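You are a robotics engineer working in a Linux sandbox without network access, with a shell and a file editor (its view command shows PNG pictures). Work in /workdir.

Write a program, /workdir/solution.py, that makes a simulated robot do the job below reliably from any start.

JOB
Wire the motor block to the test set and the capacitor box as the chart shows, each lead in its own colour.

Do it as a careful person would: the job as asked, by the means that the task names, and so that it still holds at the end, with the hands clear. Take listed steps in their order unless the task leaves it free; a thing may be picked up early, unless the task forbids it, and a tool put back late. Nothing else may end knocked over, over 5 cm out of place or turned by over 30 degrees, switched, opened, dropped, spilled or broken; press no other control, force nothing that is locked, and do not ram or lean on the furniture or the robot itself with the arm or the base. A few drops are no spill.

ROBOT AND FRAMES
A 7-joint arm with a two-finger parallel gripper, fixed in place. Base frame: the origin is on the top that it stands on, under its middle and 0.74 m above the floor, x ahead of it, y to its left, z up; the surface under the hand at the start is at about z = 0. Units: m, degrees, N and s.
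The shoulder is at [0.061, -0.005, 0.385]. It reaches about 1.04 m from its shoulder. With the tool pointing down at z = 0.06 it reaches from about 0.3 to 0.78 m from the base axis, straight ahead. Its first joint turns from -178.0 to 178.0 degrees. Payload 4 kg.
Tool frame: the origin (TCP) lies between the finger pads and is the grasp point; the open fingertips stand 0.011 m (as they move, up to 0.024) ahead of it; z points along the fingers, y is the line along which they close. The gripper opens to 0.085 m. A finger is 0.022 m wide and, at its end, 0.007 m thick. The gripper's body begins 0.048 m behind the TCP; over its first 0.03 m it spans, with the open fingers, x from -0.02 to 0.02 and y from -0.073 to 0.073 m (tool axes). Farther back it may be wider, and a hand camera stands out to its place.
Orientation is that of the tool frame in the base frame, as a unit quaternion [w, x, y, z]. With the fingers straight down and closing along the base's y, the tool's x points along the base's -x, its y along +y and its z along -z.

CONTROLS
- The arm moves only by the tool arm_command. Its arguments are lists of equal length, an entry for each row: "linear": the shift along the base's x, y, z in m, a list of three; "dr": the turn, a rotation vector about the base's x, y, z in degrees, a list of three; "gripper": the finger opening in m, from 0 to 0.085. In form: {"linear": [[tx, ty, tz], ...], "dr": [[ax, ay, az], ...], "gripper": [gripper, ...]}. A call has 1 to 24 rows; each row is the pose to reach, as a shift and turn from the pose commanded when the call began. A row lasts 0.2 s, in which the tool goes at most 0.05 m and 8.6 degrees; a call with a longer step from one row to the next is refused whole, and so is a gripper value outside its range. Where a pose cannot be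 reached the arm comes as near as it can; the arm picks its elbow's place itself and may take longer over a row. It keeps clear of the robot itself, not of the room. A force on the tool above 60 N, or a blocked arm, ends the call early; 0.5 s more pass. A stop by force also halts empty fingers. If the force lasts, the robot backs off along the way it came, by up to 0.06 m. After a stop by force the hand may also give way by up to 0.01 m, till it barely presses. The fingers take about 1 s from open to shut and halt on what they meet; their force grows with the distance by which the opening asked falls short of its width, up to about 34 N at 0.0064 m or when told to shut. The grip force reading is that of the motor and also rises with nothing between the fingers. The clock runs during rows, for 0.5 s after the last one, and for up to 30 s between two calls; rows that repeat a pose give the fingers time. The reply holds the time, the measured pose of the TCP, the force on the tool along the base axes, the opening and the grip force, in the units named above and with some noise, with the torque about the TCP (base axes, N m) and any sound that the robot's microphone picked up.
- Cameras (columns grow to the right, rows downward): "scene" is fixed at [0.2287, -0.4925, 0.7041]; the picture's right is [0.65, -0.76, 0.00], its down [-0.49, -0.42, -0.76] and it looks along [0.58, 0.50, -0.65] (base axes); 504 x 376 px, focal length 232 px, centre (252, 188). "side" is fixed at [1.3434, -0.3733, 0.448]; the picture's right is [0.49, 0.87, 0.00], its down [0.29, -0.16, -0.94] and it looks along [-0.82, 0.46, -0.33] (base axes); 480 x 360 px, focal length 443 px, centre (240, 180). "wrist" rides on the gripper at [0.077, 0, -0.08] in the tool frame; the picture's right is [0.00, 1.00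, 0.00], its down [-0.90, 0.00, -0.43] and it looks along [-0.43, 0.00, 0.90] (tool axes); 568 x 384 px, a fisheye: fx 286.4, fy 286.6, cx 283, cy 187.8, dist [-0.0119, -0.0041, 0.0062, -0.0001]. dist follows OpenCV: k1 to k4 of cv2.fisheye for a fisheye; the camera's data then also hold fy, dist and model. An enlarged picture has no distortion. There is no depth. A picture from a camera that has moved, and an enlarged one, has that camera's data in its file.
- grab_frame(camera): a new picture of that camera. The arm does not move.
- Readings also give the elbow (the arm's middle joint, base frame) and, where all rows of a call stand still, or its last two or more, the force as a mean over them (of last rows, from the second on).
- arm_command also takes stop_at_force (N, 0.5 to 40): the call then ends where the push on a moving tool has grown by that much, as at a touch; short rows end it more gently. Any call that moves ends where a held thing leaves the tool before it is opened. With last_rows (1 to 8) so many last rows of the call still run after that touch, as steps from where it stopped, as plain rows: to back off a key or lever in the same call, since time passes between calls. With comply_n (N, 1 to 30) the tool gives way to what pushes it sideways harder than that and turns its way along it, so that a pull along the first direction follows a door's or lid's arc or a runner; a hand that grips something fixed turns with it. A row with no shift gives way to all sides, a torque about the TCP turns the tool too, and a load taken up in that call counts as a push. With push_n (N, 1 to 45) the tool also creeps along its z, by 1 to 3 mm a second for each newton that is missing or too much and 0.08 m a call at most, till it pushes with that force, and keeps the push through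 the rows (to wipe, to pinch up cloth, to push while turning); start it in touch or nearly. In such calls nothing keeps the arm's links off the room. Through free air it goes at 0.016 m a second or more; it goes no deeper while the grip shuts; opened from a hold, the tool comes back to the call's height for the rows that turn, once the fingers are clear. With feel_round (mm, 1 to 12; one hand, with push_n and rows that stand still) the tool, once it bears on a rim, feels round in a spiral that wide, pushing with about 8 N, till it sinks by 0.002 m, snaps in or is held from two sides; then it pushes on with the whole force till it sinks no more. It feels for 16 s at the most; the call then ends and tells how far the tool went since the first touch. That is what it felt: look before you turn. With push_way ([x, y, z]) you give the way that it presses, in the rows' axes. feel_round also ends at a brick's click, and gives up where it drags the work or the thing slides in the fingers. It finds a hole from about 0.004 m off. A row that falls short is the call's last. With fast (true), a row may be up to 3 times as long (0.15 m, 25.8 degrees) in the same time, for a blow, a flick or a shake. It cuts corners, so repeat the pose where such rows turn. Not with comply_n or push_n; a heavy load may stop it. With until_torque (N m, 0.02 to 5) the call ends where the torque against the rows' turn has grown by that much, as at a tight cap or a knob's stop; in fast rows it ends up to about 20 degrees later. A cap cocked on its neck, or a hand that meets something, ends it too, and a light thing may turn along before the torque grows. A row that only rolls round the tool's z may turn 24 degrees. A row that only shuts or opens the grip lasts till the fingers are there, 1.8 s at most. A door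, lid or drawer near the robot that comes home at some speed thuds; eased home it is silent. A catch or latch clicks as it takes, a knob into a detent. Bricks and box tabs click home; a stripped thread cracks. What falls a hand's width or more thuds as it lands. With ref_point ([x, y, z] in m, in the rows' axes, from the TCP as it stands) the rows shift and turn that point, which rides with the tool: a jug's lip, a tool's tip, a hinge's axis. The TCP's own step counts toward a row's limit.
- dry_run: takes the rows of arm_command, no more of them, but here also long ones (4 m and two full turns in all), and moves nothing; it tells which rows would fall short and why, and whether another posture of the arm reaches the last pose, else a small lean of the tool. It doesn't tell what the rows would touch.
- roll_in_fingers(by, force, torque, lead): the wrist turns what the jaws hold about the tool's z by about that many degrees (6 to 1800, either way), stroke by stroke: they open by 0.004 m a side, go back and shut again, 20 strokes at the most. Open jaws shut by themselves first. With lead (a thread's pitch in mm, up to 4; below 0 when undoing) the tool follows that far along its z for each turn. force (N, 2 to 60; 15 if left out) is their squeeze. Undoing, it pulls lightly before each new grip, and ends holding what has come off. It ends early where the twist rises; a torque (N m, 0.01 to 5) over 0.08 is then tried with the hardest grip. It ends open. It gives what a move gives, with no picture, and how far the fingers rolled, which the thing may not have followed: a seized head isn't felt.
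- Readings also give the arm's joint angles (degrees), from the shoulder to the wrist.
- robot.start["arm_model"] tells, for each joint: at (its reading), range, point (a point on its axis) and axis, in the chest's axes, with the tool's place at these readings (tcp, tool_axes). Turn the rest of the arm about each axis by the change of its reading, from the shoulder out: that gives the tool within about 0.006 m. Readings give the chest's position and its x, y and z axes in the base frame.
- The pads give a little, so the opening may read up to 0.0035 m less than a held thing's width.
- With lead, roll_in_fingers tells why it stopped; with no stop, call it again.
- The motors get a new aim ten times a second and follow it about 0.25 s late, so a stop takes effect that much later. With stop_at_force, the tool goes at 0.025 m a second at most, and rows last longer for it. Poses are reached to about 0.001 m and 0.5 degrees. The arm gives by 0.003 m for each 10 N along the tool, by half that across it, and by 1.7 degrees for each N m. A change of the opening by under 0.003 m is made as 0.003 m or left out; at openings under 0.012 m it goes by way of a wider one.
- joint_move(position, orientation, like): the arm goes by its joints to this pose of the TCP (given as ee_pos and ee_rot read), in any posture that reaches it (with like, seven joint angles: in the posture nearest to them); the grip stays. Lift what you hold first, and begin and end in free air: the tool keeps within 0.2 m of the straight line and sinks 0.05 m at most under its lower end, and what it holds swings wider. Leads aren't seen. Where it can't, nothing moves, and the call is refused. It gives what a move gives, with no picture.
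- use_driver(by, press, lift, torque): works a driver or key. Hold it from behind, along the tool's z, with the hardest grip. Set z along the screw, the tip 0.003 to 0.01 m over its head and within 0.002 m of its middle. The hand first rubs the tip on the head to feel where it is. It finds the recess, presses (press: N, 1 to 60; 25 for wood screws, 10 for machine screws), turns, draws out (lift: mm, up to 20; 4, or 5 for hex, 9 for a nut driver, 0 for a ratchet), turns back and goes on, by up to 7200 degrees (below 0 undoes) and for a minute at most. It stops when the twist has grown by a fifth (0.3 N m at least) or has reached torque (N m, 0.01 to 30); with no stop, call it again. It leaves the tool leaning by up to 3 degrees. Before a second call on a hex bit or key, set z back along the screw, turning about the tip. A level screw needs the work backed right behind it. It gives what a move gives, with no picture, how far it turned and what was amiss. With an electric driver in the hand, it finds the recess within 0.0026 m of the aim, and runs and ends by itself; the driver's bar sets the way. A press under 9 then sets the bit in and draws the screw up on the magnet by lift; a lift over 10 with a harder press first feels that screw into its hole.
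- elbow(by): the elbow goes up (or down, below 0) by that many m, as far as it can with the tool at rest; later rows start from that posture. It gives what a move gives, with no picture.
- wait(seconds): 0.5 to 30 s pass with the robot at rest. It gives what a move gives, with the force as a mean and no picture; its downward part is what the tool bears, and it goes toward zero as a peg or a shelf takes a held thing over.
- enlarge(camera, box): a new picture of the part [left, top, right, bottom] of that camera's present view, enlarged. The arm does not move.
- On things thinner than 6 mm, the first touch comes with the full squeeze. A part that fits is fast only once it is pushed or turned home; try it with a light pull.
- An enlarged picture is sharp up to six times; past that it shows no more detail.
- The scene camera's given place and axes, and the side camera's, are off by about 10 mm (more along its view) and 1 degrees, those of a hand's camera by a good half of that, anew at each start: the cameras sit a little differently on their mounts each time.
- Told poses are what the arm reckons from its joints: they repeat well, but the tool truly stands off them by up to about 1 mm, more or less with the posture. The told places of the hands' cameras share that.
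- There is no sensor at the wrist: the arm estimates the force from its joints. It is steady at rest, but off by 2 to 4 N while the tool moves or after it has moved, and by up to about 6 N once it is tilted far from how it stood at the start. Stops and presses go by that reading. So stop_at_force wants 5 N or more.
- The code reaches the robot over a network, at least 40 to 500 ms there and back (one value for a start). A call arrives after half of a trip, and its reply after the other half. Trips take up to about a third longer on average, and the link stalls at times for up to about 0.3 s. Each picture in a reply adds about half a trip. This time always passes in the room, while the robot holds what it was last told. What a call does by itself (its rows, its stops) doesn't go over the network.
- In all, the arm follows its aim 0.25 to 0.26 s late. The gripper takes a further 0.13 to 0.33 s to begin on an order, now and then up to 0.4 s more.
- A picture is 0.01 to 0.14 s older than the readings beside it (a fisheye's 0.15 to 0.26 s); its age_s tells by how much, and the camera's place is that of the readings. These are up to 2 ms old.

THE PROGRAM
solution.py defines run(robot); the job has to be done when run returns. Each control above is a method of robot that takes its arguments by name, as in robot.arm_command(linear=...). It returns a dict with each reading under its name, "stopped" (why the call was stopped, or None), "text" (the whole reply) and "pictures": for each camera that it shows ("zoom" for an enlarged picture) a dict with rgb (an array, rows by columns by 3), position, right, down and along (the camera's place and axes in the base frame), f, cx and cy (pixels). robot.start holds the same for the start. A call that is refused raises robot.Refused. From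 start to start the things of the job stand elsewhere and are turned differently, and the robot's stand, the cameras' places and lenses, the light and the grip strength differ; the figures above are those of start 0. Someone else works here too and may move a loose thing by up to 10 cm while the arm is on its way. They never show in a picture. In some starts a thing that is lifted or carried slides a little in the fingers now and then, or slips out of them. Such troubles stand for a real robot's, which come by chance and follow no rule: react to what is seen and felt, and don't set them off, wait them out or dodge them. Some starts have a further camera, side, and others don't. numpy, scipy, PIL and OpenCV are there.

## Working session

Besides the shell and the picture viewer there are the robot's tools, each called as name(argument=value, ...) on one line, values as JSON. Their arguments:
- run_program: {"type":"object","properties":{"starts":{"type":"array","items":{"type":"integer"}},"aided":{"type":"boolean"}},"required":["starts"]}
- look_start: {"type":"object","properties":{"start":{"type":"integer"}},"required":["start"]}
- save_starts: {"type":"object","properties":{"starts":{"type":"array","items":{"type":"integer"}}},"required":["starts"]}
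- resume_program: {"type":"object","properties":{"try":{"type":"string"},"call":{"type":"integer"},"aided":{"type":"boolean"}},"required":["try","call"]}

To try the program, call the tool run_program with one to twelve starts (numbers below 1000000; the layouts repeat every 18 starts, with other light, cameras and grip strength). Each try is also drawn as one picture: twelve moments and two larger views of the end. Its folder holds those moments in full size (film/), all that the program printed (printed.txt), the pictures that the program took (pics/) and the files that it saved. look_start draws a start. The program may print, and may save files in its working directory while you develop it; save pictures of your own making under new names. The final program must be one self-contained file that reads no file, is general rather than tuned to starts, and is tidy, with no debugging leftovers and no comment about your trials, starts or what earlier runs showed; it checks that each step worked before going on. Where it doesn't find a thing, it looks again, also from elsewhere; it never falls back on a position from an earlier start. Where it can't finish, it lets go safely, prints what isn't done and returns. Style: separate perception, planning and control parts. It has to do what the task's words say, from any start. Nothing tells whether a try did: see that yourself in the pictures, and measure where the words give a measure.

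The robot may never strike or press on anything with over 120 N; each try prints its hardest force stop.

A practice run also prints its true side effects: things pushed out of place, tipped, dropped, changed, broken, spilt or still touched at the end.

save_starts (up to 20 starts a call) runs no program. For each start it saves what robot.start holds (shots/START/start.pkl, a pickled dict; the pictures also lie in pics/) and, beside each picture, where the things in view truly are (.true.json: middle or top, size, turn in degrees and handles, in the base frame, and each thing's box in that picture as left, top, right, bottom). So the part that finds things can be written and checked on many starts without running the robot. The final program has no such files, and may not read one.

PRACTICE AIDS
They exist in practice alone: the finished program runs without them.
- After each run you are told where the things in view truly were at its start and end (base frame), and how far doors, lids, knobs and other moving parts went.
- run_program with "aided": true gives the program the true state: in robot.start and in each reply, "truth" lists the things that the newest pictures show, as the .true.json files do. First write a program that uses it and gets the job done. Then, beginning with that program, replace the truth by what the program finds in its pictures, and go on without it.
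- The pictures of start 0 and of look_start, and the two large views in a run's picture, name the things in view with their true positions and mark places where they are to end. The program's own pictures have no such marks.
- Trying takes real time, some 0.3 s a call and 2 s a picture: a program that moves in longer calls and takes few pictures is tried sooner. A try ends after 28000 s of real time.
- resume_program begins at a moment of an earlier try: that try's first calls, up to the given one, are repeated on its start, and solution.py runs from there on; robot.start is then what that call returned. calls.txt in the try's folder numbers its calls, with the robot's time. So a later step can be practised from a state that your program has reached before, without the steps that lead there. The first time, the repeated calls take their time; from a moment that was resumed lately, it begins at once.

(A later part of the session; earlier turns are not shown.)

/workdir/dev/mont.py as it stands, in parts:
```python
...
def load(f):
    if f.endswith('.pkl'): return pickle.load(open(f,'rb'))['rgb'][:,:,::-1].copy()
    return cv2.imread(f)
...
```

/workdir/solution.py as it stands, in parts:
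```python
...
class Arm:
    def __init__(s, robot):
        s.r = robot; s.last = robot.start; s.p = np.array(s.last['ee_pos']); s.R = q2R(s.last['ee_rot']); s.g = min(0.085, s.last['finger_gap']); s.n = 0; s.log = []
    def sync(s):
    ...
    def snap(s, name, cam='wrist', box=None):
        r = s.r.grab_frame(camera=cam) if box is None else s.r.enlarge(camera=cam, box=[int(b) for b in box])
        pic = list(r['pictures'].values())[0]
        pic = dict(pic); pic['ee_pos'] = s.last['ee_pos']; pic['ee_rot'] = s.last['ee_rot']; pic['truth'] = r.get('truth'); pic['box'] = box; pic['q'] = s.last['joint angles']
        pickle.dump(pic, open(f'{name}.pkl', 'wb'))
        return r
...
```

View /workdir/tmp/m.png

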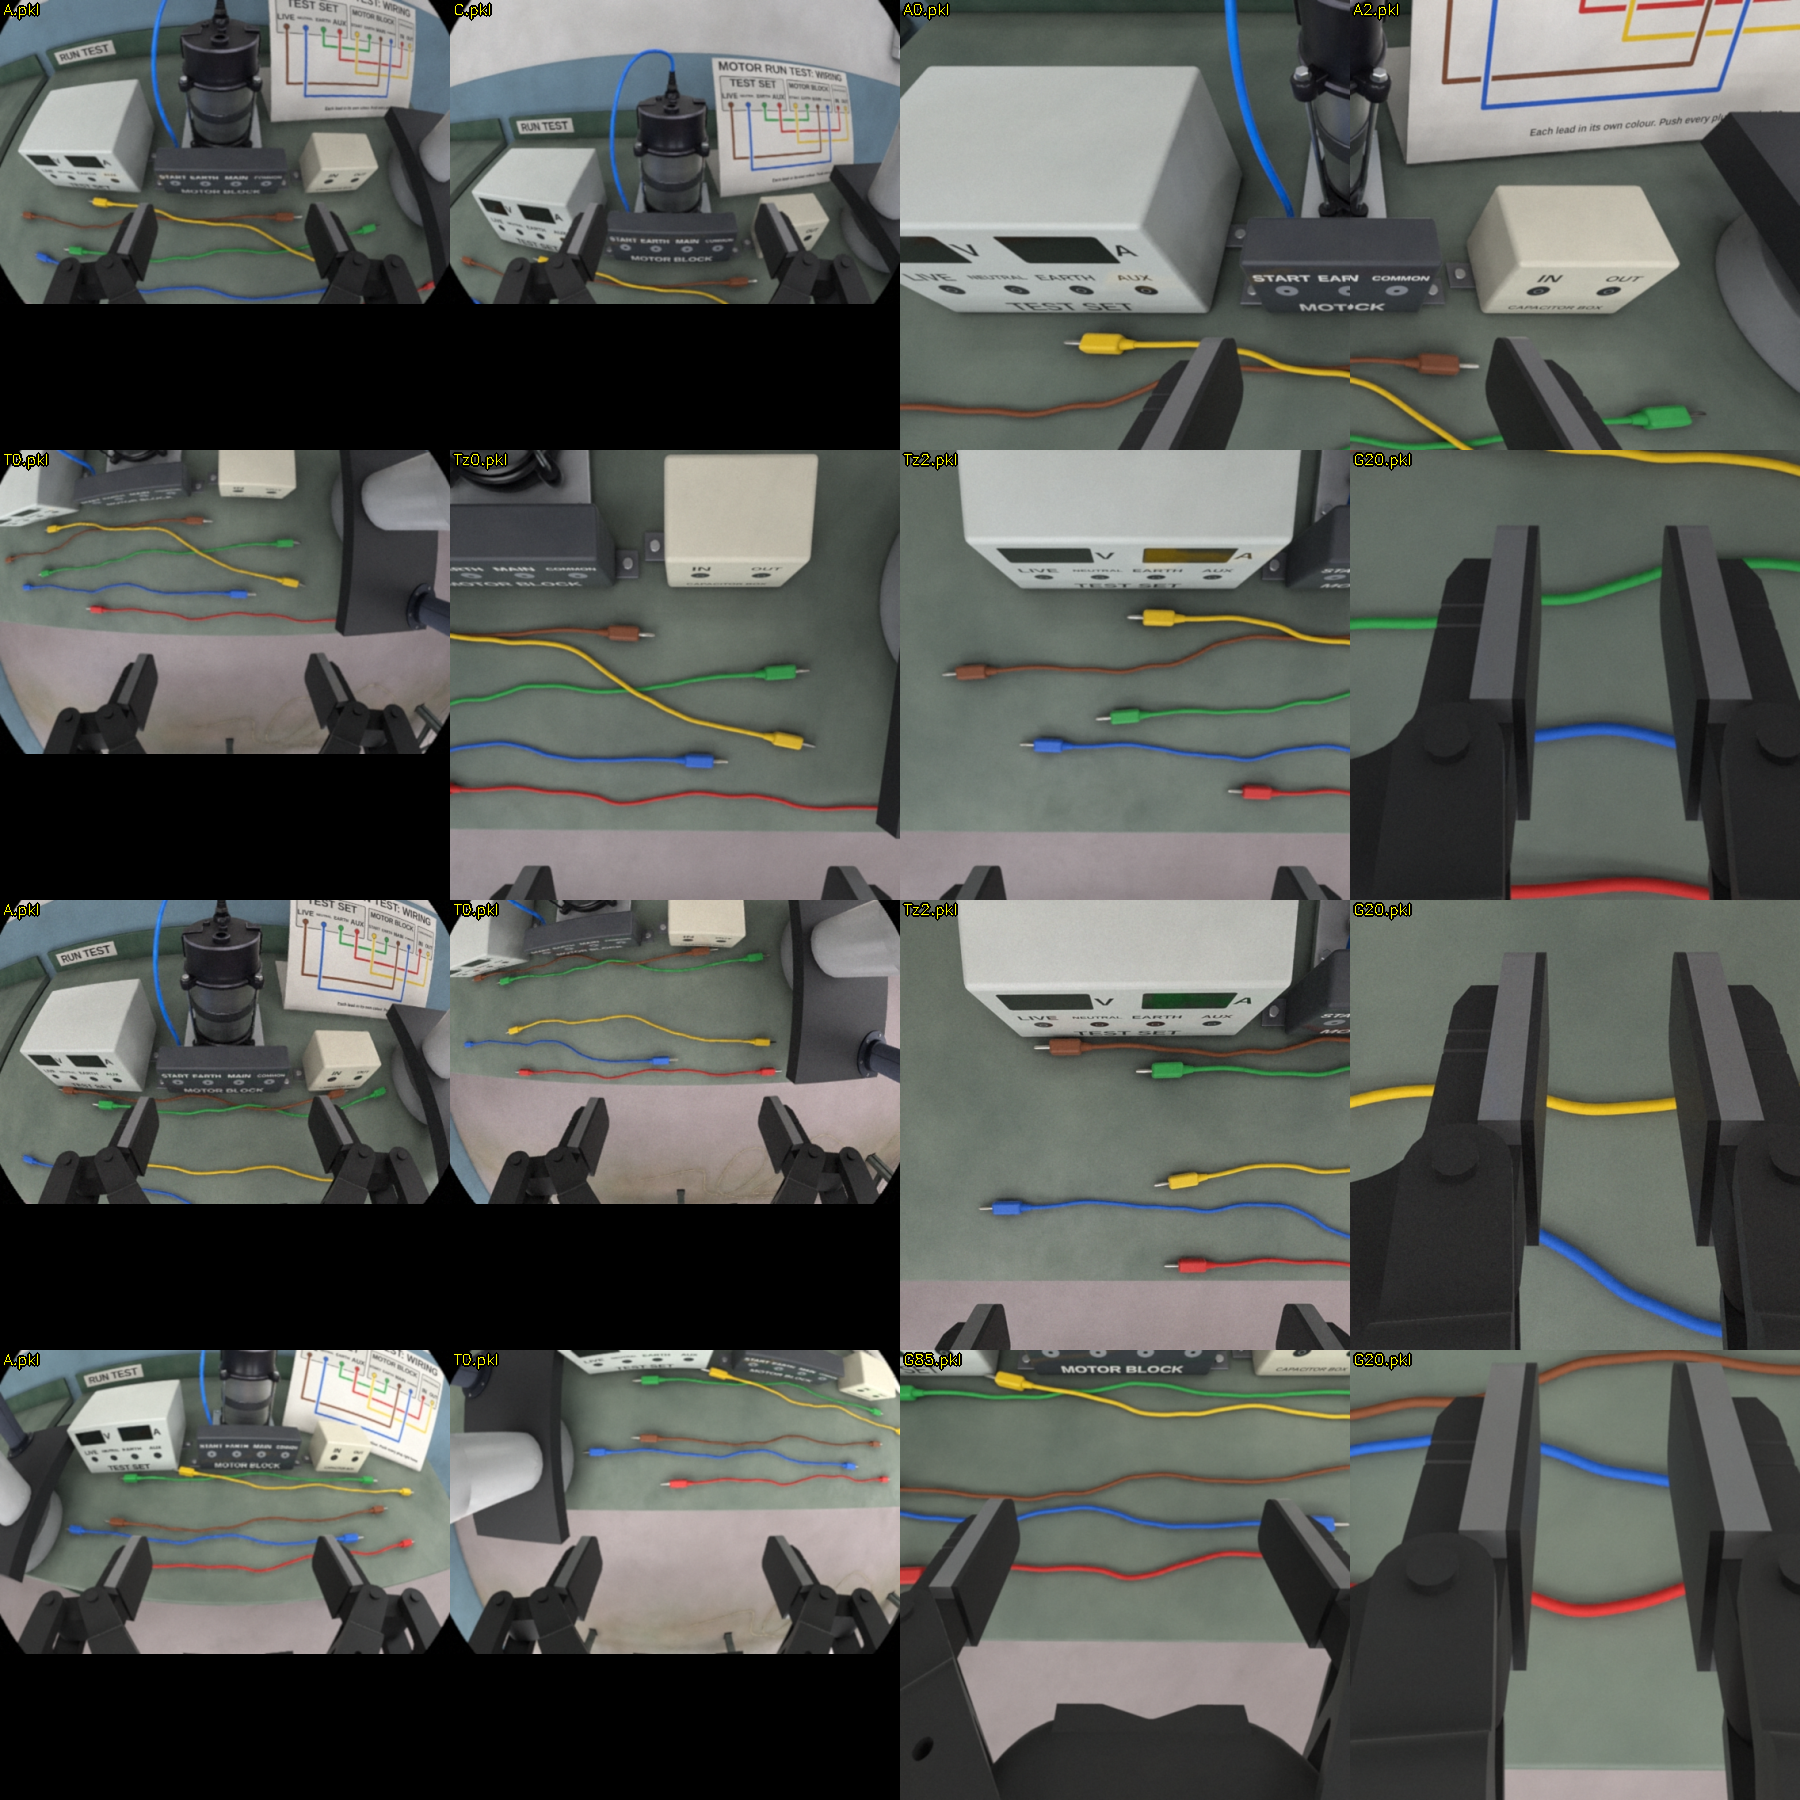

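```bash
cd /workdir; mkdir -p src; cat > src/10_geometry.py <<'EOF'
import numpy as np
import cv2
from scipy import ndimage
from scipy.optimize import least_squares
from scipy.spatial import cKDTree
from scipy.spatial.transform import Rotation

# ======================================================================
# Geometry
# ======================================================================

UP = np.array([0.0, 0.0, 1.0])


def unit(v):
    v = np.asarray(v, float)
    return v / np.linalg.norm(v, axis=-1, keepdims=True)


def heading(yaw):
    """The level unit vector at this many degrees from the base's x."""
    return np.array([np.cos(np.radians(yaw)), np.sin(np.radians(yaw)), 0.0])


def yaw_of(v):
    return float(np.degrees(np.arctan2(v[1], v[0])))


def wrap(angle):
    return (angle + 180.0) % 360.0 - 180.0


def turn(vector):
    """The matrix of a rotation vector in degrees."""
    return Rotation.from_rotvec(vector, degrees=True).as_matrix()


def turn_between(old, new):
    return Rotation.from_matrix(new @ old.T).as_rotvec(degrees=True)


def tool_axes(yaw, tilt, lean=0.0):
    """Fingers tilted from straight down toward the heading, then leant about it.

    The camera is on the heading's side. A positive lean takes the wrist to the right.
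    """
    ahead, t = heading(yaw), np.radians(tilt)
    z = np.sin(t) * ahead - np.cos(t) * UP
    x = np.cos(t) * ahead + np.sin(t) * UP
    return turn(ahead * lean) @ np.column_stack([x, np.cross(z, x), z])


def fit_circle(points):
    """Centre, radius and residuals of the circle through plane points."""
    mean = points.mean(0)
    p = points - mean
    (a, b, c), *_ = np.linalg.lstsq(np.c_[2 * p, np.ones(len(p))], (p ** 2).sum(1), rcond=None)
    radius = np.sqrt(c + a * a + b * b)
    return mean + [a, b], radius, np.hypot(p[:, 0] - a, p[:, 1] - b) - radius


class View:
    """A picture with its camera. `mount` corrects the told place: a shift and a turn."""

    def __init__(self, picture, mount=np.zeros(6)):
        self.picture = picture
        self.rgb = picture["rgb"]
        told = np.column_stack([picture["right"], picture["down"], picture["along"]])
        self.position = np.asarray(picture["position"]) + told @ mount[:3]
        self.axes = told @ turn(mount[3:])
        self.focal = np.array([picture["f"], picture.get("fy", picture["f"])])
        self.centre = np.array([picture["cx"], picture["cy"]]) - 0.5
        self.fisheye = picture["dist"] if picture.get("model") == "fisheye" else None
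        self.size = np.array(self.rgb.shape[1::-1])

    def _stretch(self, angle):
        return np.polyval([*self.fisheye[::-1], 1.0], angle ** 2)

    def pixels(self, points):
        local = (np.asarray(points) - self.position) @ self.axes
        if self.fisheye is None:
            plane = local[..., :2] / np.maximum(local[..., 2:], 1e-6)
        else:
            off = np.maximum(np.linalg.norm(local[..., :2], axis=-1, keepdims=True), 1e-12)
            angle = np.arctan2(off, local[..., 2:])
            plane = local[..., :2] / off * angle * self._stretch(np.minimum(angle, 1.3))
        return plane * self.focal + self.centre

    def rays(self, pixels):
        plane = (np.asarray(pixels, float) - self.centre) / self.focal
        if self.fisheye is not None:
            off = np.maximum(np.linalg.norm(plane, axis=-1, keepdims=True), 1e-12)
            angle = off
            for _ in range(4):
                angle = off / self._stretch(angle)
            plane = plane / off * np.tan(angle)
        return unit(np.concatenate([plane, np.ones_like(plane[..., :1])], -1) @ self.axes.T)

    def on_plane(self, pixels, point, normal):
        rays = self.rays(pixels)
        return self.position + rays * (((point - self.position) @ normal) / (rays @ normal))[..., None]

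    def shows(self, points, margin=0):
        pixels = self.pixels(points)
        return np.all((pixels >= margin) & (pixels <= self.size - 1 - margin), axis=-1)

    def sample(self, points, image=None):
        """The picture's values at a two-dimensional array of points in space."""
        image = self.rgb if image is None else image
        pixels = np.clip(self.pixels(points), -1e4, 1e4).astype(np.float32)
        return cv2.remap(image.astype(np.float32), pixels[..., 0], pixels[..., 1],
                         cv2.INTER_LINEAR, borderMode=cv2.BORDER_REPLICATE)

    def grey(self, blur=0.8):
        return cv2.GaussianBlur(self.rgb.astype(np.float32).mean(2), (0, 0), blur)


EOF
cat > src/20_sockets.py <<'EOF'
# ======================================================================
# Perception: sockets and chart
# ======================================================================

COLLAR_RADIUS = 0.009


def steepest(profiles):
    """For each row, the fractional index and the size of its largest value."""
    rows = np.arange(len(profiles))
    k = profiles[:, 1:-1].argmax(1) + 1
    before, peak, after = profiles[rows, k - 1], profiles[rows, k], profiles[rows, k + 1]
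    return k + np.clip(0.5 * (before - after) / np.minimum(before - 2 * peak + after, -1e-9), -1, 1), peak


def trace_collar(view, grey, centre, radius, inward, span=0.3):
    """Fits a socket's round collar on an upright face, from a close guess.

    Gives its centre and radius, or None where there is no clean circle.
    """
    basis = np.array([np.cross(inward, UP), UP])
    angles = np.linspace(0, 2 * np.pi, 72, endpoint=False)
    spokes = np.c_[np.cos(angles), np.sin(angles)]
    for width in (span, 0.2):
        steps = radius * np.linspace(1 - width, 1 + width, 41)
        values = view.sample(centre + (spokes[:, None] * steps[:, None]) @ basis, grey)
        contrast = np.median(values[:, -1] - values[:, 0])
        if abs(contrast) < 12:
            return None
        index, _ = steepest(np.sign(contrast) * ndimage.gaussian_filter1d(values, 2.0, axis=1, order=1))
        edge = spokes * np.interp(index, np.arange(len(steps)), steps)[:, None]
        good = np.ones(len(edge), bool)
        for _ in range(5):
            shift, fitted, _ = fit_circle(edge[good])
            misses = np.abs(np.linalg.norm(edge - shift, axis=1) - fitted)
            good = misses < max(2.5 * np.median(misses), 0.01 * fitted)
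        centre, radius = centre + shift @ basis, fitted
    return (centre, radius) if np.percentile(misses, 70) < 0.035 * radius else None


def find_collars(view, point, inward):
    """All even discs with a dark hole, as (centre, radius) on the upright plane through point."""
    grey = view.grey()
    basis = np.array([np.cross(inward, UP), UP])
    angles = np.linspace(0, 2 * np.pi, 24, endpoint=False)
    spokes = np.c_[np.cos(angles), np.sin(angles)] @ basis
    found = []
    for level in np.geomspace(30, 200, 18):
        contours, _ = cv2.findContours((grey > level).astype(np.uint8), cv2.RETR_LIST, cv2.CHAIN_APPROX_NONE)
        for contour in contours:
            if not 28 < len(contour) < 500:
                continue
            outline = (view.on_plane(contour[:, 0], point, inward) - point) @ basis.T
            middle, radius, misses = fit_circle(outline)
            if misses.std() > 0.11 * radius or np.linalg.norm(outline.mean(0) - middle) > 0.2 * radius:
                continue
            centre = point + middle @ basis
            if any(np.linalg.norm(centre - c) < r and radius < 1.4 * r for c, r in found):
                continue
            collar = trace_collar(view, grey, centre, radius, inward)
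            if collar is None:
                continue
            centre, radius = collar
            hole, disc, face = view.sample(centre + radius * np.array([0.08, 0.68, 1.35])[:, None, None] * spokes, grey)
            contrast = abs(disc.mean() - face.mean())
            if max(disc.std(), face.std()) < 0.25 * contrast and hole.mean() < max(disc.mean(), face.mean()) - 0.4 * contrast:
                found = [(c, r) for c, r in found if np.linalg.norm(centre - c) > radius] + [collar]
    return found


def socket_row(collars, inward):
    """The largest level row of like collars, from left to right."""
    best = []
    for centre, radius in collars:
        row = []
        for c, r in collars:
            level = abs(c[2] - centre[2]) < radius + 0.03 * np.linalg.norm(c - centre)
            if level and 0.8 < r / radius < 1.25 and all(np.linalg.norm(c - d) > 2 * r for d, _ in row):
                row.append((c, r))
        best = max(best, row, key=len)
    return sorted(best, key=lambda collar: collar[0] @ np.cross(inward, UP))


EOF
cat > dev/t1.py <<'EOF'
import pickle,time
exec(open('/workdir/src/10_geometry.py').read()+open('/workdir/src/20_sockets.py').read())
np.set_printoptions(precision=4,suppress=True,linewidth=150)
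for st in [0,3,8,13]:
    col=[]; t=time.time()
    for i in range(3):
        v=View(pickle.load(open(f'/workdir/runs/003_start{st}/A{i}.pkl','rb')))
        n=np.array([0,np.sign(v.axes[1,2]),0.])
        col+=find_collars(v,v.position+0.3*n,n)
        if st==0: print(v.axes[:,2],v.focal,v.centre)
    row=socket_row(col,n); print(st,len(col),len(row),time.time()-t)
    k=COLLAR_RADIUS/np.median([r for c,r in row])
    print(np.array([v.position+(c-v.position)*k for c,r in row]).T, np.array([r*k for c,r in row]))
for f in ['G20','G50','G85','Tz0']:
    p=pickle.load(open(f'/workdir/runs/003_start0/{f}.pkl','rb')); print(p['box'],p['f'],p['cx'],p['cy'])
EOF
python3 dev/t1.py
```

```text
[-0.0012  0.5665 -0.824 ] [577.6 577.6] [613.9 276.4]
[-0.0011  0.5663 -0.8242] [742.2 742.2] [280.3 276.5]
[-0.0011  0.5662 -0.8242] [572.3 572.3] [-50.8 276.5]
0 13 10 0.3526430130004883
[[0.1409 0.1954 0.2495 0.3036 0.42   0.4713 0.5223 0.5732 0.6886 0.7454]
 [0.1743 0.1743 0.1743 0.1743 0.1743 0.1743 0.1743 0.1743 0.1743 0.1743]
 [0.0067 0.0073 0.0078 0.0083 0.0096 0.0102 0.0107 0.0112 0.0126 0.0131]] [0.009  0.009  0.0091 0.009  0.0091 0.009  0.009  0.0089 0.0089 0.0089]
3 12 10 0.20767474174499512
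[[ 0.8204  0.7652  0.7104  0.655   0.5355  0.4824  0.4293  0.3761  0.2547  0.1945]
 [-0.0201 -0.0201 -0.0201 -0.0201 -0.0201 -0.0201 -0.0201 -0.0201 -0.0201 -0.0201]
 [-0.0084 -0.0085 -0.0086 -0.0086 -0.0085 -0.0087 -0.0087 -0.0086 -0.0085 -0.0084]] [0.0089 0.009  0.009  0.0089 0.0096 0.0095 0.0094 0.0095 0.009  0.009 ]
8 13 10 0.23919677734375
[[0.1409 0.1957 0.2503 0.3053 0.4244 0.4775 0.5305 0.5837 0.7054 0.7659]
 [0.1972 0.1972 0.1972 0.1972 0.1972 0.1972 0.1972 0.1972 0.1972 0.1972]
 [0.0084 0.0084 0.0085 0.0084 0.0087 0.0088 0.0088 0.0088 0.0087 0.0087]] [0.0087 0.0087 0.0088 0.0088 0.0095 0.0094 0.0094 0.0095 0.009  0.009 ]
13 12 10 0.2713937759399414
[[ 0.8021  0.7495  0.6971  0.6443  0.5294  0.4783  0.427   0.3754  0.2572  0.1982]
 [-0.0163 -0.0163 -0.0163 -0.0163 -0.0163 -0.0163 -0.0163 -0.0163 -0.0163 -0.0163]
 [ 0.0064  0.0064  0.0064  0.0062  0.0061  0.006   0.006   0.0058  0.0057  0.0057]] [0.0086 0.0087 0.0088 0.0087 0.0091 0.009  0.0091 0.0091 0.009  0.009 ]
[211.0, 225, 355.0, 345] 983.8 283.8 -90.4
[170.5, 225, 395.5, 345] 605.3 285.2 45.9
[123.25, 225, 442.75, 345] 396.9 285.0 118.0
[150, 5, 416, 271] 473.5 283.8 402.0
```

```bash
cd /workdir; sed -i 's/COLLAR_RADIUS = 0.009/COLLAR_RADIUS = 0.008/' src/20_sockets.py; cat >> src/20_sockets.py <<'EOF'
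def adjust(sightings, sockets):
    """Solves for the hand camera's mount and the sockets' places together.

    A sighting is a picture with a dict from socket number to pixel.
    """
    def misses(values):
        mount, places = values[:6], values[6:].reshape(-1, 3)
        rows = [mount[:3] / 0.01, mount[3:]]
        for picture, seen in sightings:
            view = View(picture, mount)
            offsets = places[list(seen)] - view.position
            rows.append(np.cross(offsets, view.rays(list(seen.values()))).ravel() / 0.0003)
        return np.concatenate(rows + [(places - sockets).ravel() / 0.05])

    scale = np.r_[[0.001] * 3, [0.2] * 3, [0.001] * sockets.size]
    fit = least_squares(misses, np.r_[np.zeros(6), sockets.ravel()], x_scale=scale, loss="soft_l1")
    return fit.x[:6], fit.x[6:].reshape(-1, 3), 0.0003 * np.sqrt(np.mean(fit.fun ** 2))


EOF
cat > src/50_arm.py <<'EOF'
# ======================================================================
# Control: the arm and its camera
# ======================================================================

CAMERA_IN_TOOL = np.array([0.077, 0.0, -0.08])
CAMERA_SLANT = 25.5
MAX_ROWS = 24


class Arm:
    """Moves through absolute poses and takes calibrated pictures."""

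    def __init__(self, robot):
        self.robot = robot
        self.reading = robot.start
        self.opening = 0.085
        self.mount = np.zeros(6)
        self.lens = robot.start["pictures"]["wrist"]
        self.first_pose = self.position, self.axes

    @property
    def position(self):
        return np.array(self.reading["ee_pos"])

    @property
    def axes(self):
        return Rotation.from_quat(np.roll(self.reading["ee_rot"], -1)).as_matrix()

    @property
    def gap(self):
        return self.reading["finger_gap"]

    @property
    def force(self):
        return np.array(self.reading.get("mean force", self.reading["ft_force"]))

    def _arguments(self, rows):
        return dict(linear=[[float(v) for v in shift] for shift, _ in rows],
                    dr=[[float(v) for v in twist] for _, twist in rows],
                    gripper=[float(self.opening)] * len(rows))

    def command(self, rows, **options):
        """Sends rows of (shift, turn); true if they all ran."""
        self.reading = self.robot.arm_command(**self._arguments(rows), **options)
        return not self.reading["stopped"]

    def follow(self, poses, step=0.04, swing=8.0, settle=0, **options):
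        """Goes through poses (position, axes) in straight pieces; true if it arrived."""
        dense, (position, axes) = [], (self.position, self.axes)
        for goal, goal_axes in poses:
            shift, twist = goal - position, turn_between(axes, goal_axes)
            count = int(max(np.linalg.norm(shift) / step, np.linalg.norm(twist) / swing)) + 1
            dense += [(position + shift * f, turn(twist * f) @ axes) for f in np.arange(1, count + 1) / count]
            position, axes = dense[-1]
        dense += dense[-1:] * settle
        origin, origin_axes = self.position, self.axes
        for first in range(0, len(dense), MAX_ROWS):
            batch = dense[first:first + MAX_ROWS]
            if not self.command([(p - origin, turn_between(origin_axes, a)) for p, a in batch], **options):
                return False
            origin, origin_axes = batch[-1]
        return np.linalg.norm(self.position - position) < 0.004 and np.linalg.norm(turn_between(self.axes, axes)) < 2.5

    def move(self, position, axes=None, **options):
        return self.follow([(np.asarray(position, float), self.axes if axes is None else axes)], **options)

    def shift(self, by, step=0.02, settle=0, **options):
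        count = int(np.linalg.norm(by) / step) + 1
        rows = [(np.asarray(by) * f, np.zeros(3)) for f in np.arange(1, count + 1) / count]
        return self.command(rows + rows[-1:] * settle, **options)

    def grip(self, opening):
        self.opening = opening
        self.shift(np.zeros(3), settle=2)

    def repose(self, position, axes, like):
        """Goes by the joints into the posture nearest to `like`; true if it did."""
        try:
            self.reading = self.robot.joint_move(
                position=[float(v) for v in position], like=[float(v) for v in like],
                orientation=np.roll(Rotation.from_matrix(axes).as_quat(), 1).tolist())
        except self.robot.Refused:
            return False
        return not self.reading["stopped"]

    def camera(self):
        """The hand camera where it now stands, with no new picture."""
        position, axes = self.first_pose
        change = self.axes @ axes.T
        moved = {name: change @ self.lens[name] for name in ("right", "down", "along")}
        moved["position"] = self.position + change @ (self.lens["position"] - position)
        return View({**self.lens, **moved}, self.mount)

    def look(self, points=None):
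        """A picture from the hand: the whole, or enlarged about these points."""
        if points is None:
            return View(self.robot.grab_frame(camera="wrist")["pictures"]["wrist"], self.mount)
        camera = self.camera()
        pixels = np.clip(camera.pixels(points), 8, camera.size - 9)
        box = np.r_[pixels.min(0) - 8, pixels.max(0) + 8]
        return View(self.robot.enlarge(camera="wrist", box=[int(v) for v in box])["pictures"]["zoom"], self.mount)


def viewpoint(target, distance, yaw, elevation, spin=0.0):
    """The tool's pose that aims the hand camera at a target from so many degrees above it."""
    sight = np.cos(np.radians(elevation)) * heading(yaw) - np.sin(np.radians(elevation)) * UP
    axes = turn(sight * spin) @ tool_axes(yaw, 90 - elevation + CAMERA_SLANT)
    return target - distance * sight - axes @ CAMERA_IN_TOOL, axes


def around(points, reach):
    """The points, each spread by this much along all three axes."""
    return (np.atleast_2d(points)[:, None] + reach * np.vstack([np.eye(3), -np.eye(3)])).reshape(-1, 3)


EOF
cat > dev/dbg.py <<'EOF'

# ---- development only: logs every call and keeps every picture ----
import pickle as _pk, builtins as _bi
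np.set_printoptions(precision=4, suppress=True, linewidth=170)
_log = open('log.txt', 'w')
def note(*a):
    _bi.print(*a, file=_log); _log.flush()
class _Spy:
    def __init__(s, r):
        s._r = r; s.start = r.start; s.Refused = r.Refused; s.n = 0; s.last = r.start; s.truth = r.start.get('truth'); s.pics = {}
    def __getattr__(s, name):
        fn = getattr(s._r, name)
        def call(**kw):
            s.n += 1
            try: rep = fn(**kw)
            except s.Refused as e:
                note(f'  [{s.n}] {name} REFUSED {e}'); raise
            if rep.get('truth'): s.truth = rep['truth']
            if 'ee_pos' in rep:
                s.last = rep
                extra = [l for l in rep['text'].split('\n') if l.split(':')[0] not in ('t','ee_pos','ee_rot','ft_force','ft_torque','finger_gap','finger_force','joint angles','elbow','chest position','chest axes','mean force',"joints allow a turn about the tool's z of")]
                note(f"  [{s.n}] {name[:5]} t={rep['t']} p={rep['ee_pos']} F={rep.get('mean force', rep['ft_force'])} g={rep['finger_gap']} q={[int(v) for v in rep['joint angles']]}", *extra, 'STOP ' + str(rep['stopped']) if rep['stopped'] else '')
            elif name == 'dry_run': note(f'  [{s.n}] dry', rep['text'][:300].replace('\n', ' | '))
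            if name in ('enlarge', 'grab_frame'):
                pic = dict(list(rep['pictures'].values())[0]); pic.update(ee_pos=s.last['ee_pos'], ee_rot=s.last['ee_rot'], gap=s.last['finger_gap'], truth=rep.get('truth'), box=kw.get('box'))
                list(rep['pictures'].values())[0]['n'] = s.n
                pic['rgb'] = cv2.imencode('.jpg', pic['rgb'][:, :, ::-1], [cv2.IMWRITE_JPEG_QUALITY, 98, cv2.IMWRITE_JPEG_SAMPLING_FACTOR, cv2.IMWRITE_JPEG_SAMPLING_FACTOR_444])[1]
                _pk.dump(pic, open(f'p{s.n:03d}.pkl', 'wb')); note(f'  [{s.n}] pic')
            return rep
        return call
_run = run
def run(robot):
    import traceback
    try: _run(_Spy(robot))
    except Exception:
        note(traceback.format_exc()); raise
EOF
cat > dev/e3.py <<'EOF'
BOXES = ([0, 1, 2, 3], [4, 5, 6, 7], [8, 9])
def run(robot):
    arm = Arm(robot)
    side = np.sign(robot.start['pictures']['scene']['along'][1])
    inward = np.array([0, side, 0.]); yaw = 90 * side
    arm.shift([0, 0, max(0, 0.42 - arm.position[2])], 0.04)
    like = np.array([-50, 40, -20, 85, -20, 80, 130]) * [side, 1, side, 1, side, 1, side]
    arm.repose([0.45, -side * 0.15, 0.42], tool_axes(yaw, 40), like)
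    arm.move([0.47, -side * 0.16, 0.24], tool_axes(yaw, 60), settle=2)
    eye = arm.camera().position
    collars = []
    for x in (-0.25, 0, 0.25):
        v = arm.look(around(eye + 0.21 * inward + [x, 0, -0.3], 0.13))
        collars += find_collars(v, eye + 0.3 * inward, inward)
    row = socket_row(collars, inward)
    k = COLLAR_RADIUS / np.median([r for c, r in row])
    S = np.array([eye + (c - eye) * k for c, r in row]); note(len(row), S.T)
    sightings = []
    for b, dy, el, spin in [(0, 0, 42, 0), (0, 25, 60, 0), (1, -30, 45, 0), (1, 0, 55, 35), (1, 0, 35, 0), (1, 0, 55, -35), (1, 30, 45, 0), (2, -25, 60, 0), (2, 0, 42, 0)]:
        idx = BOXES[b]
        ok = arm.move(*viewpoint(S[idx].mean(0), 0.24, yaw + dy, el, spin), settle=2)
        v = arm.look(around(S[idx], 0.025))
        row = socket_row(find_collars(v, S[idx].mean(0), inward), inward)
        seen = {}
        for c, r in row:
            j = int(np.argmin(np.linalg.norm(S - c, axis=1)))
            if np.linalg.norm(S[j] - c) < 0.025: seen[j] = v.pixels(c)
        note(ok, b, list(seen))
        if seen: sightings.append((v.picture, seen))
    mount, S, rms = adjust(sightings, S)
    print(mount, rms); print(S.T)
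    for pic, seen in sightings:
        v = View(pic, mount); note(np.cross(S[list(seen)] - v.position, v.rays(list(seen.values()))).mean(0) * 1000, [round(trace_collar(v, v.grey(), S[j], 0.008, inward)[1]*1000, 3) for j in seen])
    _pk.dump((mount, S), open('cal.pkl', 'wb'))
    arm.mount = mount
    for x in (0.3, 0.5, 0.7):
        arm.move([x, S[:, 1].mean() - side * 0.2, 0.25], tool_axes(yaw, 12), settle=2)
        arm.look(); arm.look(around([x, S[:, 1].mean() - side * 0.13, 0], 0.15))
    arm.opening = 0.02
    arm.move([0.5, S[:, 1].mean() - side * 0.2, 0.2], tool_axes(yaw, 45), settle=2)
    arm.look(around(arm.position + arm.axes @ [0.01, 0, 0.01], 0.02))
EOF
cat src/{10,20,50}*.py dev/e3.py dev/dbg.py > solution.py
```

```text
(no output)
```

run_program(starts=[0,3,7,8], aided=true)

```text
start 0: the program ran to its end; ended at 42 s after 35 calls; force stops 0; side effects: none; picture: runs/004_start0/film.png
truly, at the start (base frame, m): red test lead middle [0.538, -0.076, 0.003]; red test plug middle [0.282, -0.081, 0.007], turned -173.0 degrees; red test plug middle [0.794, -0.07, 0.007], turned 167.0 degrees; blue test lead middle [0.395, 0.1, 0.005]; blue test plug middle [0.147, 0.083, 0.007], turned -71.0 degrees; blue test plug middle [0.632, 0.121, 0.008], turned 96.0 degrees; yellow test lead middle [0.458, -0.029, 0.003]; yellow test plug middle [0.205, -0.071, 0.007], turned -113.0 degrees; yellow test plug middle [0.71, 0.013, 0.007], turned 9.0 degrees; brown test lead middle [0.556, 0.013, 0.003]; brown test plug middle [0.301, 0.028, 0.007], turned -164.0 degrees; brown test plug middle [0.812, -0.002, 0.007], turned 126.0 degrees; green test lead middle [0.546, 0.092, 0.003]; green test plug middle [0.302, 0.087, 0.007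], turned 96.0 degrees; green test plug middle [0.796, 0.133, 0.007], turned 166.0 degrees
truly, at the end (base frame, m): red test lead middle [0.538, -0.076, 0.003]; red test plug middle [0.282, -0.081, 0.007], turned -173.0 degrees; red test plug middle [0.794, -0.07, 0.007], turned 167.0 degrees; blue test lead middle [0.395, 0.1, 0.005]; blue test plug middle [0.147, 0.083, 0.007], turned -71.0 degrees; blue test plug middle [0.632, 0.121, 0.008], turned 96.0 degrees; yellow test lead middle [0.458, -0.029, 0.003]; yellow test plug middle [0.205, -0.071, 0.007], turned -113.0 degrees; yellow test plug middle [0.71, 0.013, 0.007], turned 9.0 degrees; brown test lead middle [0.556, 0.013, 0.003]; brown test plug middle [0.301, 0.028, 0.007], turned -164.0 degrees; brown test plug middle [0.812, -0.002, 0.007], turned 126.0 degrees; green test lead middle [0.546, 0.092, 0.003]; green test plug middle [0.302, 0.087, 0.007], turned 96.0 degrees; green test plug middle [0.796, 0.133, 0.007], turned 166.0 degrees
[-0.0036 -0.0052  0.0059  0.1429  0.1231  1.2196] 8.702808291469012e-05
[[0.1744 0.2222 0.2696 0.3171 0.4224 0.4681 0.5137 0.5593 0.6652 0.7165]
 [0.1494 0.1488 0.1482 0.1478 0.1492 0.1489 0.1486 0.1482 0.1485 0.148 ]
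 [0.0455 0.0454 0.045  0.0446 0.0456 0.0451 0.0447 0.0442 0.0456 0.0452]]

start 3: the program ran to its end; ended at 42 s after 35 calls; force stops 0; side effects: none; picture: runs/004_start3/film.png
truly, at the start (base frame, m): red test lead middle [0.313, 0.213, 0.003]; red test plug middle [0.569, 0.203, 0.007], turned 6.0 degrees; red test plug middle [0.057, 0.224, 0.007], turned -17.0 degrees; blue test lead middle [0.535, 0.162, 0.003]; blue test plug middle [0.791, 0.153, 0.007], turned 2.0 degrees; blue test plug middle [0.279, 0.171, 0.007], turned -9.0 degrees; yellow test lead middle [0.429, 0.074, 0.005]; yellow test plug middle [0.678, 0.027, 0.007], turned 91.0 degrees; yellow test plug middle [0.188, 0.149, 0.007], turned -75.0 degrees; brown test lead middle [0.61, 0.057, 0.003]; brown test plug middle [0.864, 0.079, 0.007], turned 16.0 degrees; brown test plug middle [0.355, 0.043, 0.007], turned -26.0 degrees; green test lead middle [0.455, 0.102, 0.003]; green test plug middle [0.711, 0.123, 0.007], turned 17.0 degrees; green test plug middle [0.2, 0.079, 0.007], turned -23.0 degrees; wiring chart middle [0.16, -0.278, 0.133], turned -174.0 degrees
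truly, at the end (base frame, m): red test lead middle [0.313, 0.213, 0.003]; red test plug middle [0.569, 0.203, 0.007], turned 6.0 degrees; red test plug middle [0.057, 0.224, 0.007], turned -17.0 degrees; blue test lead middle [0.535, 0.162, 0.003]; blue test plug middle [0.791, 0.153, 0.007], turned 2.0 degrees; blue test plug middle [0.279, 0.171, 0.007], turned -9.0 degrees; yellow test lead middle [0.429, 0.074, 0.005]; yellow test plug middle [0.678, 0.027, 0.007], turned 91.0 degrees; yellow test plug middle [0.188, 0.149, 0.007], turned -75.0 degrees; brown test lead middle [0.61, 0.057, 0.003]; brown test plug middle [0.864, 0.079, 0.007], turned 16.0 degrees; brown test plug middle [0.355, 0.043, 0.007], turned -26.0 degrees; green test lead middle [0.455, 0.102, 0.003]; green test plug middle [0.711, 0.123, 0.007], turned 17.0 degrees; green test plug middle [0.2, 0.079, 0.007], turned -23.0 degrees
[-0.0018 -0.0072 -0.003  -0.1622 -0.7121 -0.9066] 9.760567077836788e-05
[[ 0.7803  0.731   0.6821  0.6333  0.5298  0.4836  0.4376  0.3917  0.2867  0.2349]
 [-0.0018 -0.0024 -0.003  -0.0036  0.0003 -0.0004 -0.0011 -0.0019 -0.0002 -0.0011]
 [ 0.0407  0.0413  0.0419  0.0425  0.0445  0.045   0.0453  0.0456  0.0452  0.0454]]

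start 7: the program ran to its end; ended at 45 s after 35 calls; force stops 0; side effects: none; picture: runs/004_start7/film.png
truly, at the start (base frame, m): red test lead middle [0.466, 0.093, 0.004]; red test plug middle [0.718, 0.131, 0.007], turned -126.0 degrees; red test plug middle [0.211, 0.082, 0.007], turned 17.0 degrees; blue test lead middle [0.575, 0.088, 0.003]; blue test plug middle [0.828, 0.116, 0.007], turned -22.0 degrees; blue test plug middle [0.321, 0.076, 0.007], turned -70.0 degrees; yellow test lead middle [0.4, 0.032, 0.003]; yellow test plug middle [0.656, 0.029, 0.007], turned 5.0 degrees; yellow test plug middle [0.144, 0.035, 0.007], turned -17.0 degrees; brown test lead middle [0.541, -0.062, 0.004]; brown test plug middle [0.795, -0.051, 0.007], turned 54.0 degrees; brown test plug middle [0.286, -0.07, 0.007], turned -167.0 degrees; green test lead middle [0.403, -0.055, 0.003]; green test plug middle [0.655, -0.075, 0.007], turned 167.0 degrees; green test plug middle [0.148, -0.048, 0.007], turned -121.0 degrees; wiring chart middle [0.132, -0.332, 0.133], turned -169.0 degrees
truly, at the end (base frame, m): red test lead middle [0.466, 0.093, 0.004]; red test plug middle [0.718, 0.131, 0.007], turned -126.0 degrees; red test plug middle [0.211, 0.082, 0.007], turned 17.0 degrees; blue test lead middle [0.575, 0.088, 0.003]; blue test plug middle [0.828, 0.116, 0.007], turned -22.0 degrees; blue test plug middle [0.321, 0.076, 0.007], turned -70.0 degrees; yellow test lead middle [0.4, 0.032, 0.003]; yellow test plug middle [0.656, 0.029, 0.007], turned 5.0 degrees; yellow test plug middle [0.144, 0.035, 0.007], turned -17.0 degrees; brown test lead middle [0.541, -0.062, 0.004]; brown test plug middle [0.795, -0.051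, 0.007], turned 54.0 degrees; brown test plug middle [0.286, -0.07, 0.007], turned -167.0 degrees; green test lead middle [0.403, -0.055, 0.003]; green test plug middle [0.655, -0.075, 0.007], turned 167.0 degrees; green test plug middle [0.148, -0.048, 0.007], turned -121.0 degrees
[ 0.0015  0.0008 -0.0055  0.0876  0.0337  0.2627] 7.045265558196844e-05
[[ 0.7761  0.7286  0.6813  0.6338  0.5289  0.4831  0.4373  0.3916  0.2861  0.2344]
 [-0.1008 -0.1005 -0.1003 -0.1001 -0.102  -0.1017 -0.1015 -0.1012 -0.1015 -0.1013]
 [ 0.0463  0.0461  0.0458  0.0454  0.0449  0.0446  0.0444  0.0441  0.0449  0.0445]]

start 8: the program ran to its end; ended at 61 s after 35 calls; force stops 0; side effects: none; picture: runs/004_start8/film.png
truly, at the start (base frame, m): red test lead middle [0.554, -0.042, 0.003]; red test plug middle [0.299, -0.053, 0.007], turned -169.0 degrees; red test plug middle [0.81, -0.031, 0.007], turned 168.0 degrees; blue test lead middle [0.414, -0.002, 0.003]; blue test plug middle [0.158, 0.004, 0.007], turned -175.0 degrees; blue test plug middle [0.67, -0.008, 0.007], turned 177.0 degrees; yellow test lead middle [0.62, 0.109, 0.003]; yellow test plug middle [0.367, 0.141, 0.007], turned -12.0 degrees; yellow test plug middle [0.876, 0.096, 0.007], turned -169.0 degrees; brown test lead middle [0.504, 0.029, 0.003]; brown test plug middle [0.249, 0.025, 0.007], turned -178.0 degrees; brown test plug middle [0.759, 0.05, 0.007], turned 170.0 degrees; green test lead middle [0.507, 0.129, 0.003]; green test plug middle [0.251, 0.126, 0.007], turned 149.0 degrees; green test plug middle [0.763, 0.126, 0.007], turned -145.0 degrees
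truly, at the end (base frame, m): red test lead middle [0.554, -0.042, 0.003]; red test plug middle [0.299, -0.053, 0.007], turned -169.0 degrees; red test plug middle [0.81, -0.031, 0.007], turned 168.0 degrees; blue test lead middle [0.414, -0.002, 0.003]; blue test plug middle [0.158, 0.004, 0.007], turned -175.0 degrees; blue test plug middle [0.67, -0.008, 0.007], turned 177.0 degrees; yellow test lead middle [0.62, 0.109, 0.003]; yellow test plug middle [0.367, 0.141, 0.007], turned -12.0 degrees; yellow test plug middle [0.876, 0.096, 0.007], turned -169.0 degrees; brown test lead middle [0.504, 0.029, 0.003]; brown test plug middle [0.249, 0.025, 0.007], turned -178.0 degrees; brown test plug middle [0.759, 0.05, 0.007], turned 170.0 degrees; green test lead middle [0.507, 0.129, 0.003]; green test plug middle [0.251, 0.126, 0.007], turned 149.0 degrees; green test plug middle [0.763, 0.126, 0.007], turned -145.0 degrees
[-0.0044  0.0039  0.0012 -0.1008 -0.3064  0.5651] 8.782636372279024e-05
[[0.171  0.2199 0.2686 0.3174 0.4186 0.4656 0.5124 0.5592 0.6622 0.7153]
 [0.1512 0.1505 0.1499 0.1493 0.1512 0.1506 0.1501 0.1496 0.1508 0.1503]
 [0.0458 0.0458 0.0456 0.0454 0.0455 0.0453 0.045  0.0448 0.0444 0.044 ]]
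```

```bash
cd /workdir; for s in 0 3; do grep -v "pic$" runs/004_start$s/log.txt | cut -c1-170; done | grep -v "^  \[" ; grep "arm_c" runs/004_start3/log.txt; python3 -c "
import pickle
for n in (4,5,6,8,10,12,14):
    p=pickle.load(open(f'runs/004_start3/p{n:03d}.pkl','rb')); print(p['box'],p['f'],p['cx'],p['cy'],p['age_s'])"
```

```text
10 [[0.1749 0.2234 0.2716 0.3198 0.4233 0.469  0.5145 0.5599 0.6628 0.7136]
 [0.1381 0.1381 0.1381 0.1381 0.1381 0.1381 0.1381 0.1381 0.1381 0.1381]
 [0.044  0.0444 0.0448 0.0453 0.0465 0.0469 0.0473 0.0477 0.0488 0.0493]]
True 0 [0, 1, 2, 3]
True 0 [0, 1, 2, 3]
True 1 [4, 5, 6, 7]
True 1 [4, 5, 6, 7]
True 1 [4, 5, 6, 7]
True 1 [4, 5, 6, 7]
True 1 [4, 5, 6, 7]
True 2 [8, 9]
True 2 [8, 9]
[-0.0477 -0.0505 -0.0549] [np.float64(7.942), np.float64(7.969), np.float64(8.027), np.float64(7.975)]
[0.0441 0.0721 0.0297] [np.float64(7.893), np.float64(7.956), np.float64(8.012), np.float64(7.951)]
[0.1664 0.0419 0.1325] [np.float64(8.035), np.float64(7.987), np.float64(7.972), np.float64(7.973)]
[-0.0784  0.0275  0.0116] [np.float64(8.046), np.float64(7.99), np.float64(8.012), np.float64(8.018)]
[-0.0562 -0.1519 -0.2279] [np.float64(8.052), np.float64(7.995), np.float64(7.995), np.float64(7.999)]
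[-0.0335 -0.0066 -0.0184] [np.float64(8.04), np.float64(8.017), np.float64(8.004), np.float64(8.023)]
[0.0093 0.0832 0.0882] [np.float64(8.069), np.float64(8.016), np.float64(8.011), np.float64(8.021)]
[-0.0239  0.0442  0.0189] [np.float64(7.994), np.float64(8.0)]
[ 0.0257 -0.0313 -0.0353] [np.float64(8.008), np.float64(8.006)]
10 [[ 0.7781  0.7292  0.6804  0.6314  0.5254  0.4784  0.4314  0.3844  0.277   0.2237]
 [-0.0007 -0.0007 -0.0007 -0.0007 -0.0007 -0.0007 -0.0007 -0.0007 -0.0007 -0.0007]
 [ 0.0321  0.0321  0.0322  0.0323  0.0324  0.0324  0.0325  0.0326  0.0323  0.0324]]
False 0 [0, 1, 2, 3]
True 0 [0, 1, 2, 3]
False 1 [4, 5, 6, 7]
True 1 [4, 5, 6, 7]
True 1 [4, 5, 6, 7]
True 1 [4, 5, 6, 7]
True 1 [4, 5, 6, 7]
True 2 [8, 9]
True 2 [8, 9]
[ 0.0038  0.0338 -0.0275] [np.float64(8.038), np.float64(8.041), np.float64(8.062), np.float64(7.977)]
[-0.0001 -0.0398  0.02  ] [np.float64(8.058), np.float64(8.067), np.float64(8.043), np.float64(7.98)]
[ 0.1478 -0.0004 -0.0594] [np.float64(8.245), np.float64(8.151), np.float64(8.138), np.float64(8.099)]
[-0.1529  0.0644 -0.0585] [np.float64(8.204), np.float64(8.146), np.float64(8.111), np.float64(8.093)]
[ 0.0604 -0.0782  0.1191] [np.float64(8.228), np.float64(8.144), np.float64(8.134), np.float64(8.122)]
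[-0.2989  0.0844 -0.0775] [np.float64(8.25), np.float64(8.178), np.float64(8.152), np.float64(8.122)]
[ 0.1589 -0.0389  0.1178] [np.float64(8.285), np.float64(8.21), np.float64(8.167), np.float64(8.142)]
[ 0.0044 -0.0076  0.002 ] [np.float64(7.989), np.float64(7.934)]
[-0.0057  0.0051 -0.0046] [np.float64(8.033), np.float64(8.012)]
  [1] arm_c t=1.0 p=[0.4565, -0.2136, 0.4203] F=[-0.2, 0.6, 0.9] g=0.0851 q=[-7, 20, 31, 81, -10, 81, -141] 
  [3] arm_c t=6.9 p=[0.47, 0.1597, 0.2401] F=[-1.87, 1.55, 0.82] g=0.0851 q=[61, 61, 31, 74, 18, 89, -132] 
  [7] arm_c t=11.1 p=[0.6449, 0.1316, 0.1325] F=[-0.4, 0.0, 1.5] g=0.0851 q=[37, 100, 51, 2, 8, 117, -115] out of reach, approached as far as the arm can: row 6 (row 6: joint 4, 6 at its end (1 is at the shoulder); short by 0.031 m and 2.0 degrees) 
  [9] arm_c t=13.7 p=[0.6637, 0.0879, 0.1309] F=[-0.64, 0.07, 1.52] g=0.0851 q=[49, 71, 34, 73, 27, 53, -118] 
  [11] arm_c t=16.5 p=[0.5235, 0.1019, 0.1054] F=[-0.5, 0.3, 0.9] g=0.0851 q=[39, 93, 37, 28, 4, 117, -135] out of reach, approached as far as the arm can: row 8 (row 8: joint 6 at its end (1 is at the shoulder); short by 0.01 m and 4.0 degrees) 
  [13] arm_c t=18.5 p=[0.4757, 0.1004, 0.1266] F=[1.29, 1.03, 0.18] g=0.0851 q=[54, 75, 40, 69, 0, 85, -154] 
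  [15] arm_c t=21.1 p=[0.4546, 0.1298, 0.0809] F=[-1.26, 1.4, 2.35] g=0.0851 q=[63, 92, 35, 60, 14, 94, -138] 
  [17] arm_c t=23.6 p=[0.4353, 0.0999, 0.1265] F=[-0.15, 0.23, 2.08] g=0.0851 q=[67, 63, 28, 103, 27, 53, -120] 
  [19] arm_c t=25.8 p=[0.3949, 0.103, 0.1024] F=[-0.69, -0.16, 1.4] g=0.0851 q=[87, 78, 35, 108, 24, 47, -148] 
  [21] arm_c t=28.8 p=[0.2914, 0.0881, 0.1315] F=[-0.76, 0.8, 1.63] g=0.0851 q=[63, 63, 31, 102, -3, 70, -146] 
  [23] arm_c t=30.8 p=[0.2501, 0.1226, 0.096] F=[-1.1, 0.06, 1.56] g=0.0851 q=[83, 78, 26, 95, 3, 76, -152] 
  [25] arm_c t=34.1 p=[0.2999, 0.1991, 0.2505] F=[-0.73, 0.31, 0.74] g=0.0851 q=[69, 20, 28, 117, 0, 52, -131] 
  [28] arm_c t=36.6 p=[0.5004, 0.1981, 0.2502] F=[0.9, 1.3, 0.42] g=0.0851 q=[46, 38, 27, 87, -6, 63, -111] 
  [31] arm_c t=39.0 p=[0.6997, 0.1986, 0.2497] F=[-0.04, 0.22, 1.38] g=0.0851 q=[27, 64, 25, 30, -10, 90, -105] 
  [34] arm_c t=41.5 p=[0.5004, 0.1982, 0.2007] F=[-0.97, 1.47, 0.85] g=0.0203 q=[60, 61, 36, 70, 5, 81, -125] 
[365, 114, 518, 277] 668.9 -197.3 256.8 0.237
[176, 97, 388, 293] 693.7 286.8 262.8 0.24
[46, 113, 199, 277] 662.2 768.1 258.6 0.226
[125, 172, 333, 228] 709.2 441.7 249.5 0.215
[181, 129, 400, 254] 690.2 262.3 273.9 0.217
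[185, 131, 393, 244] 734.8 265.8 284.7 0.238
[188, 112, 381, 264] 788.5 279.1 283.3 0.231
```

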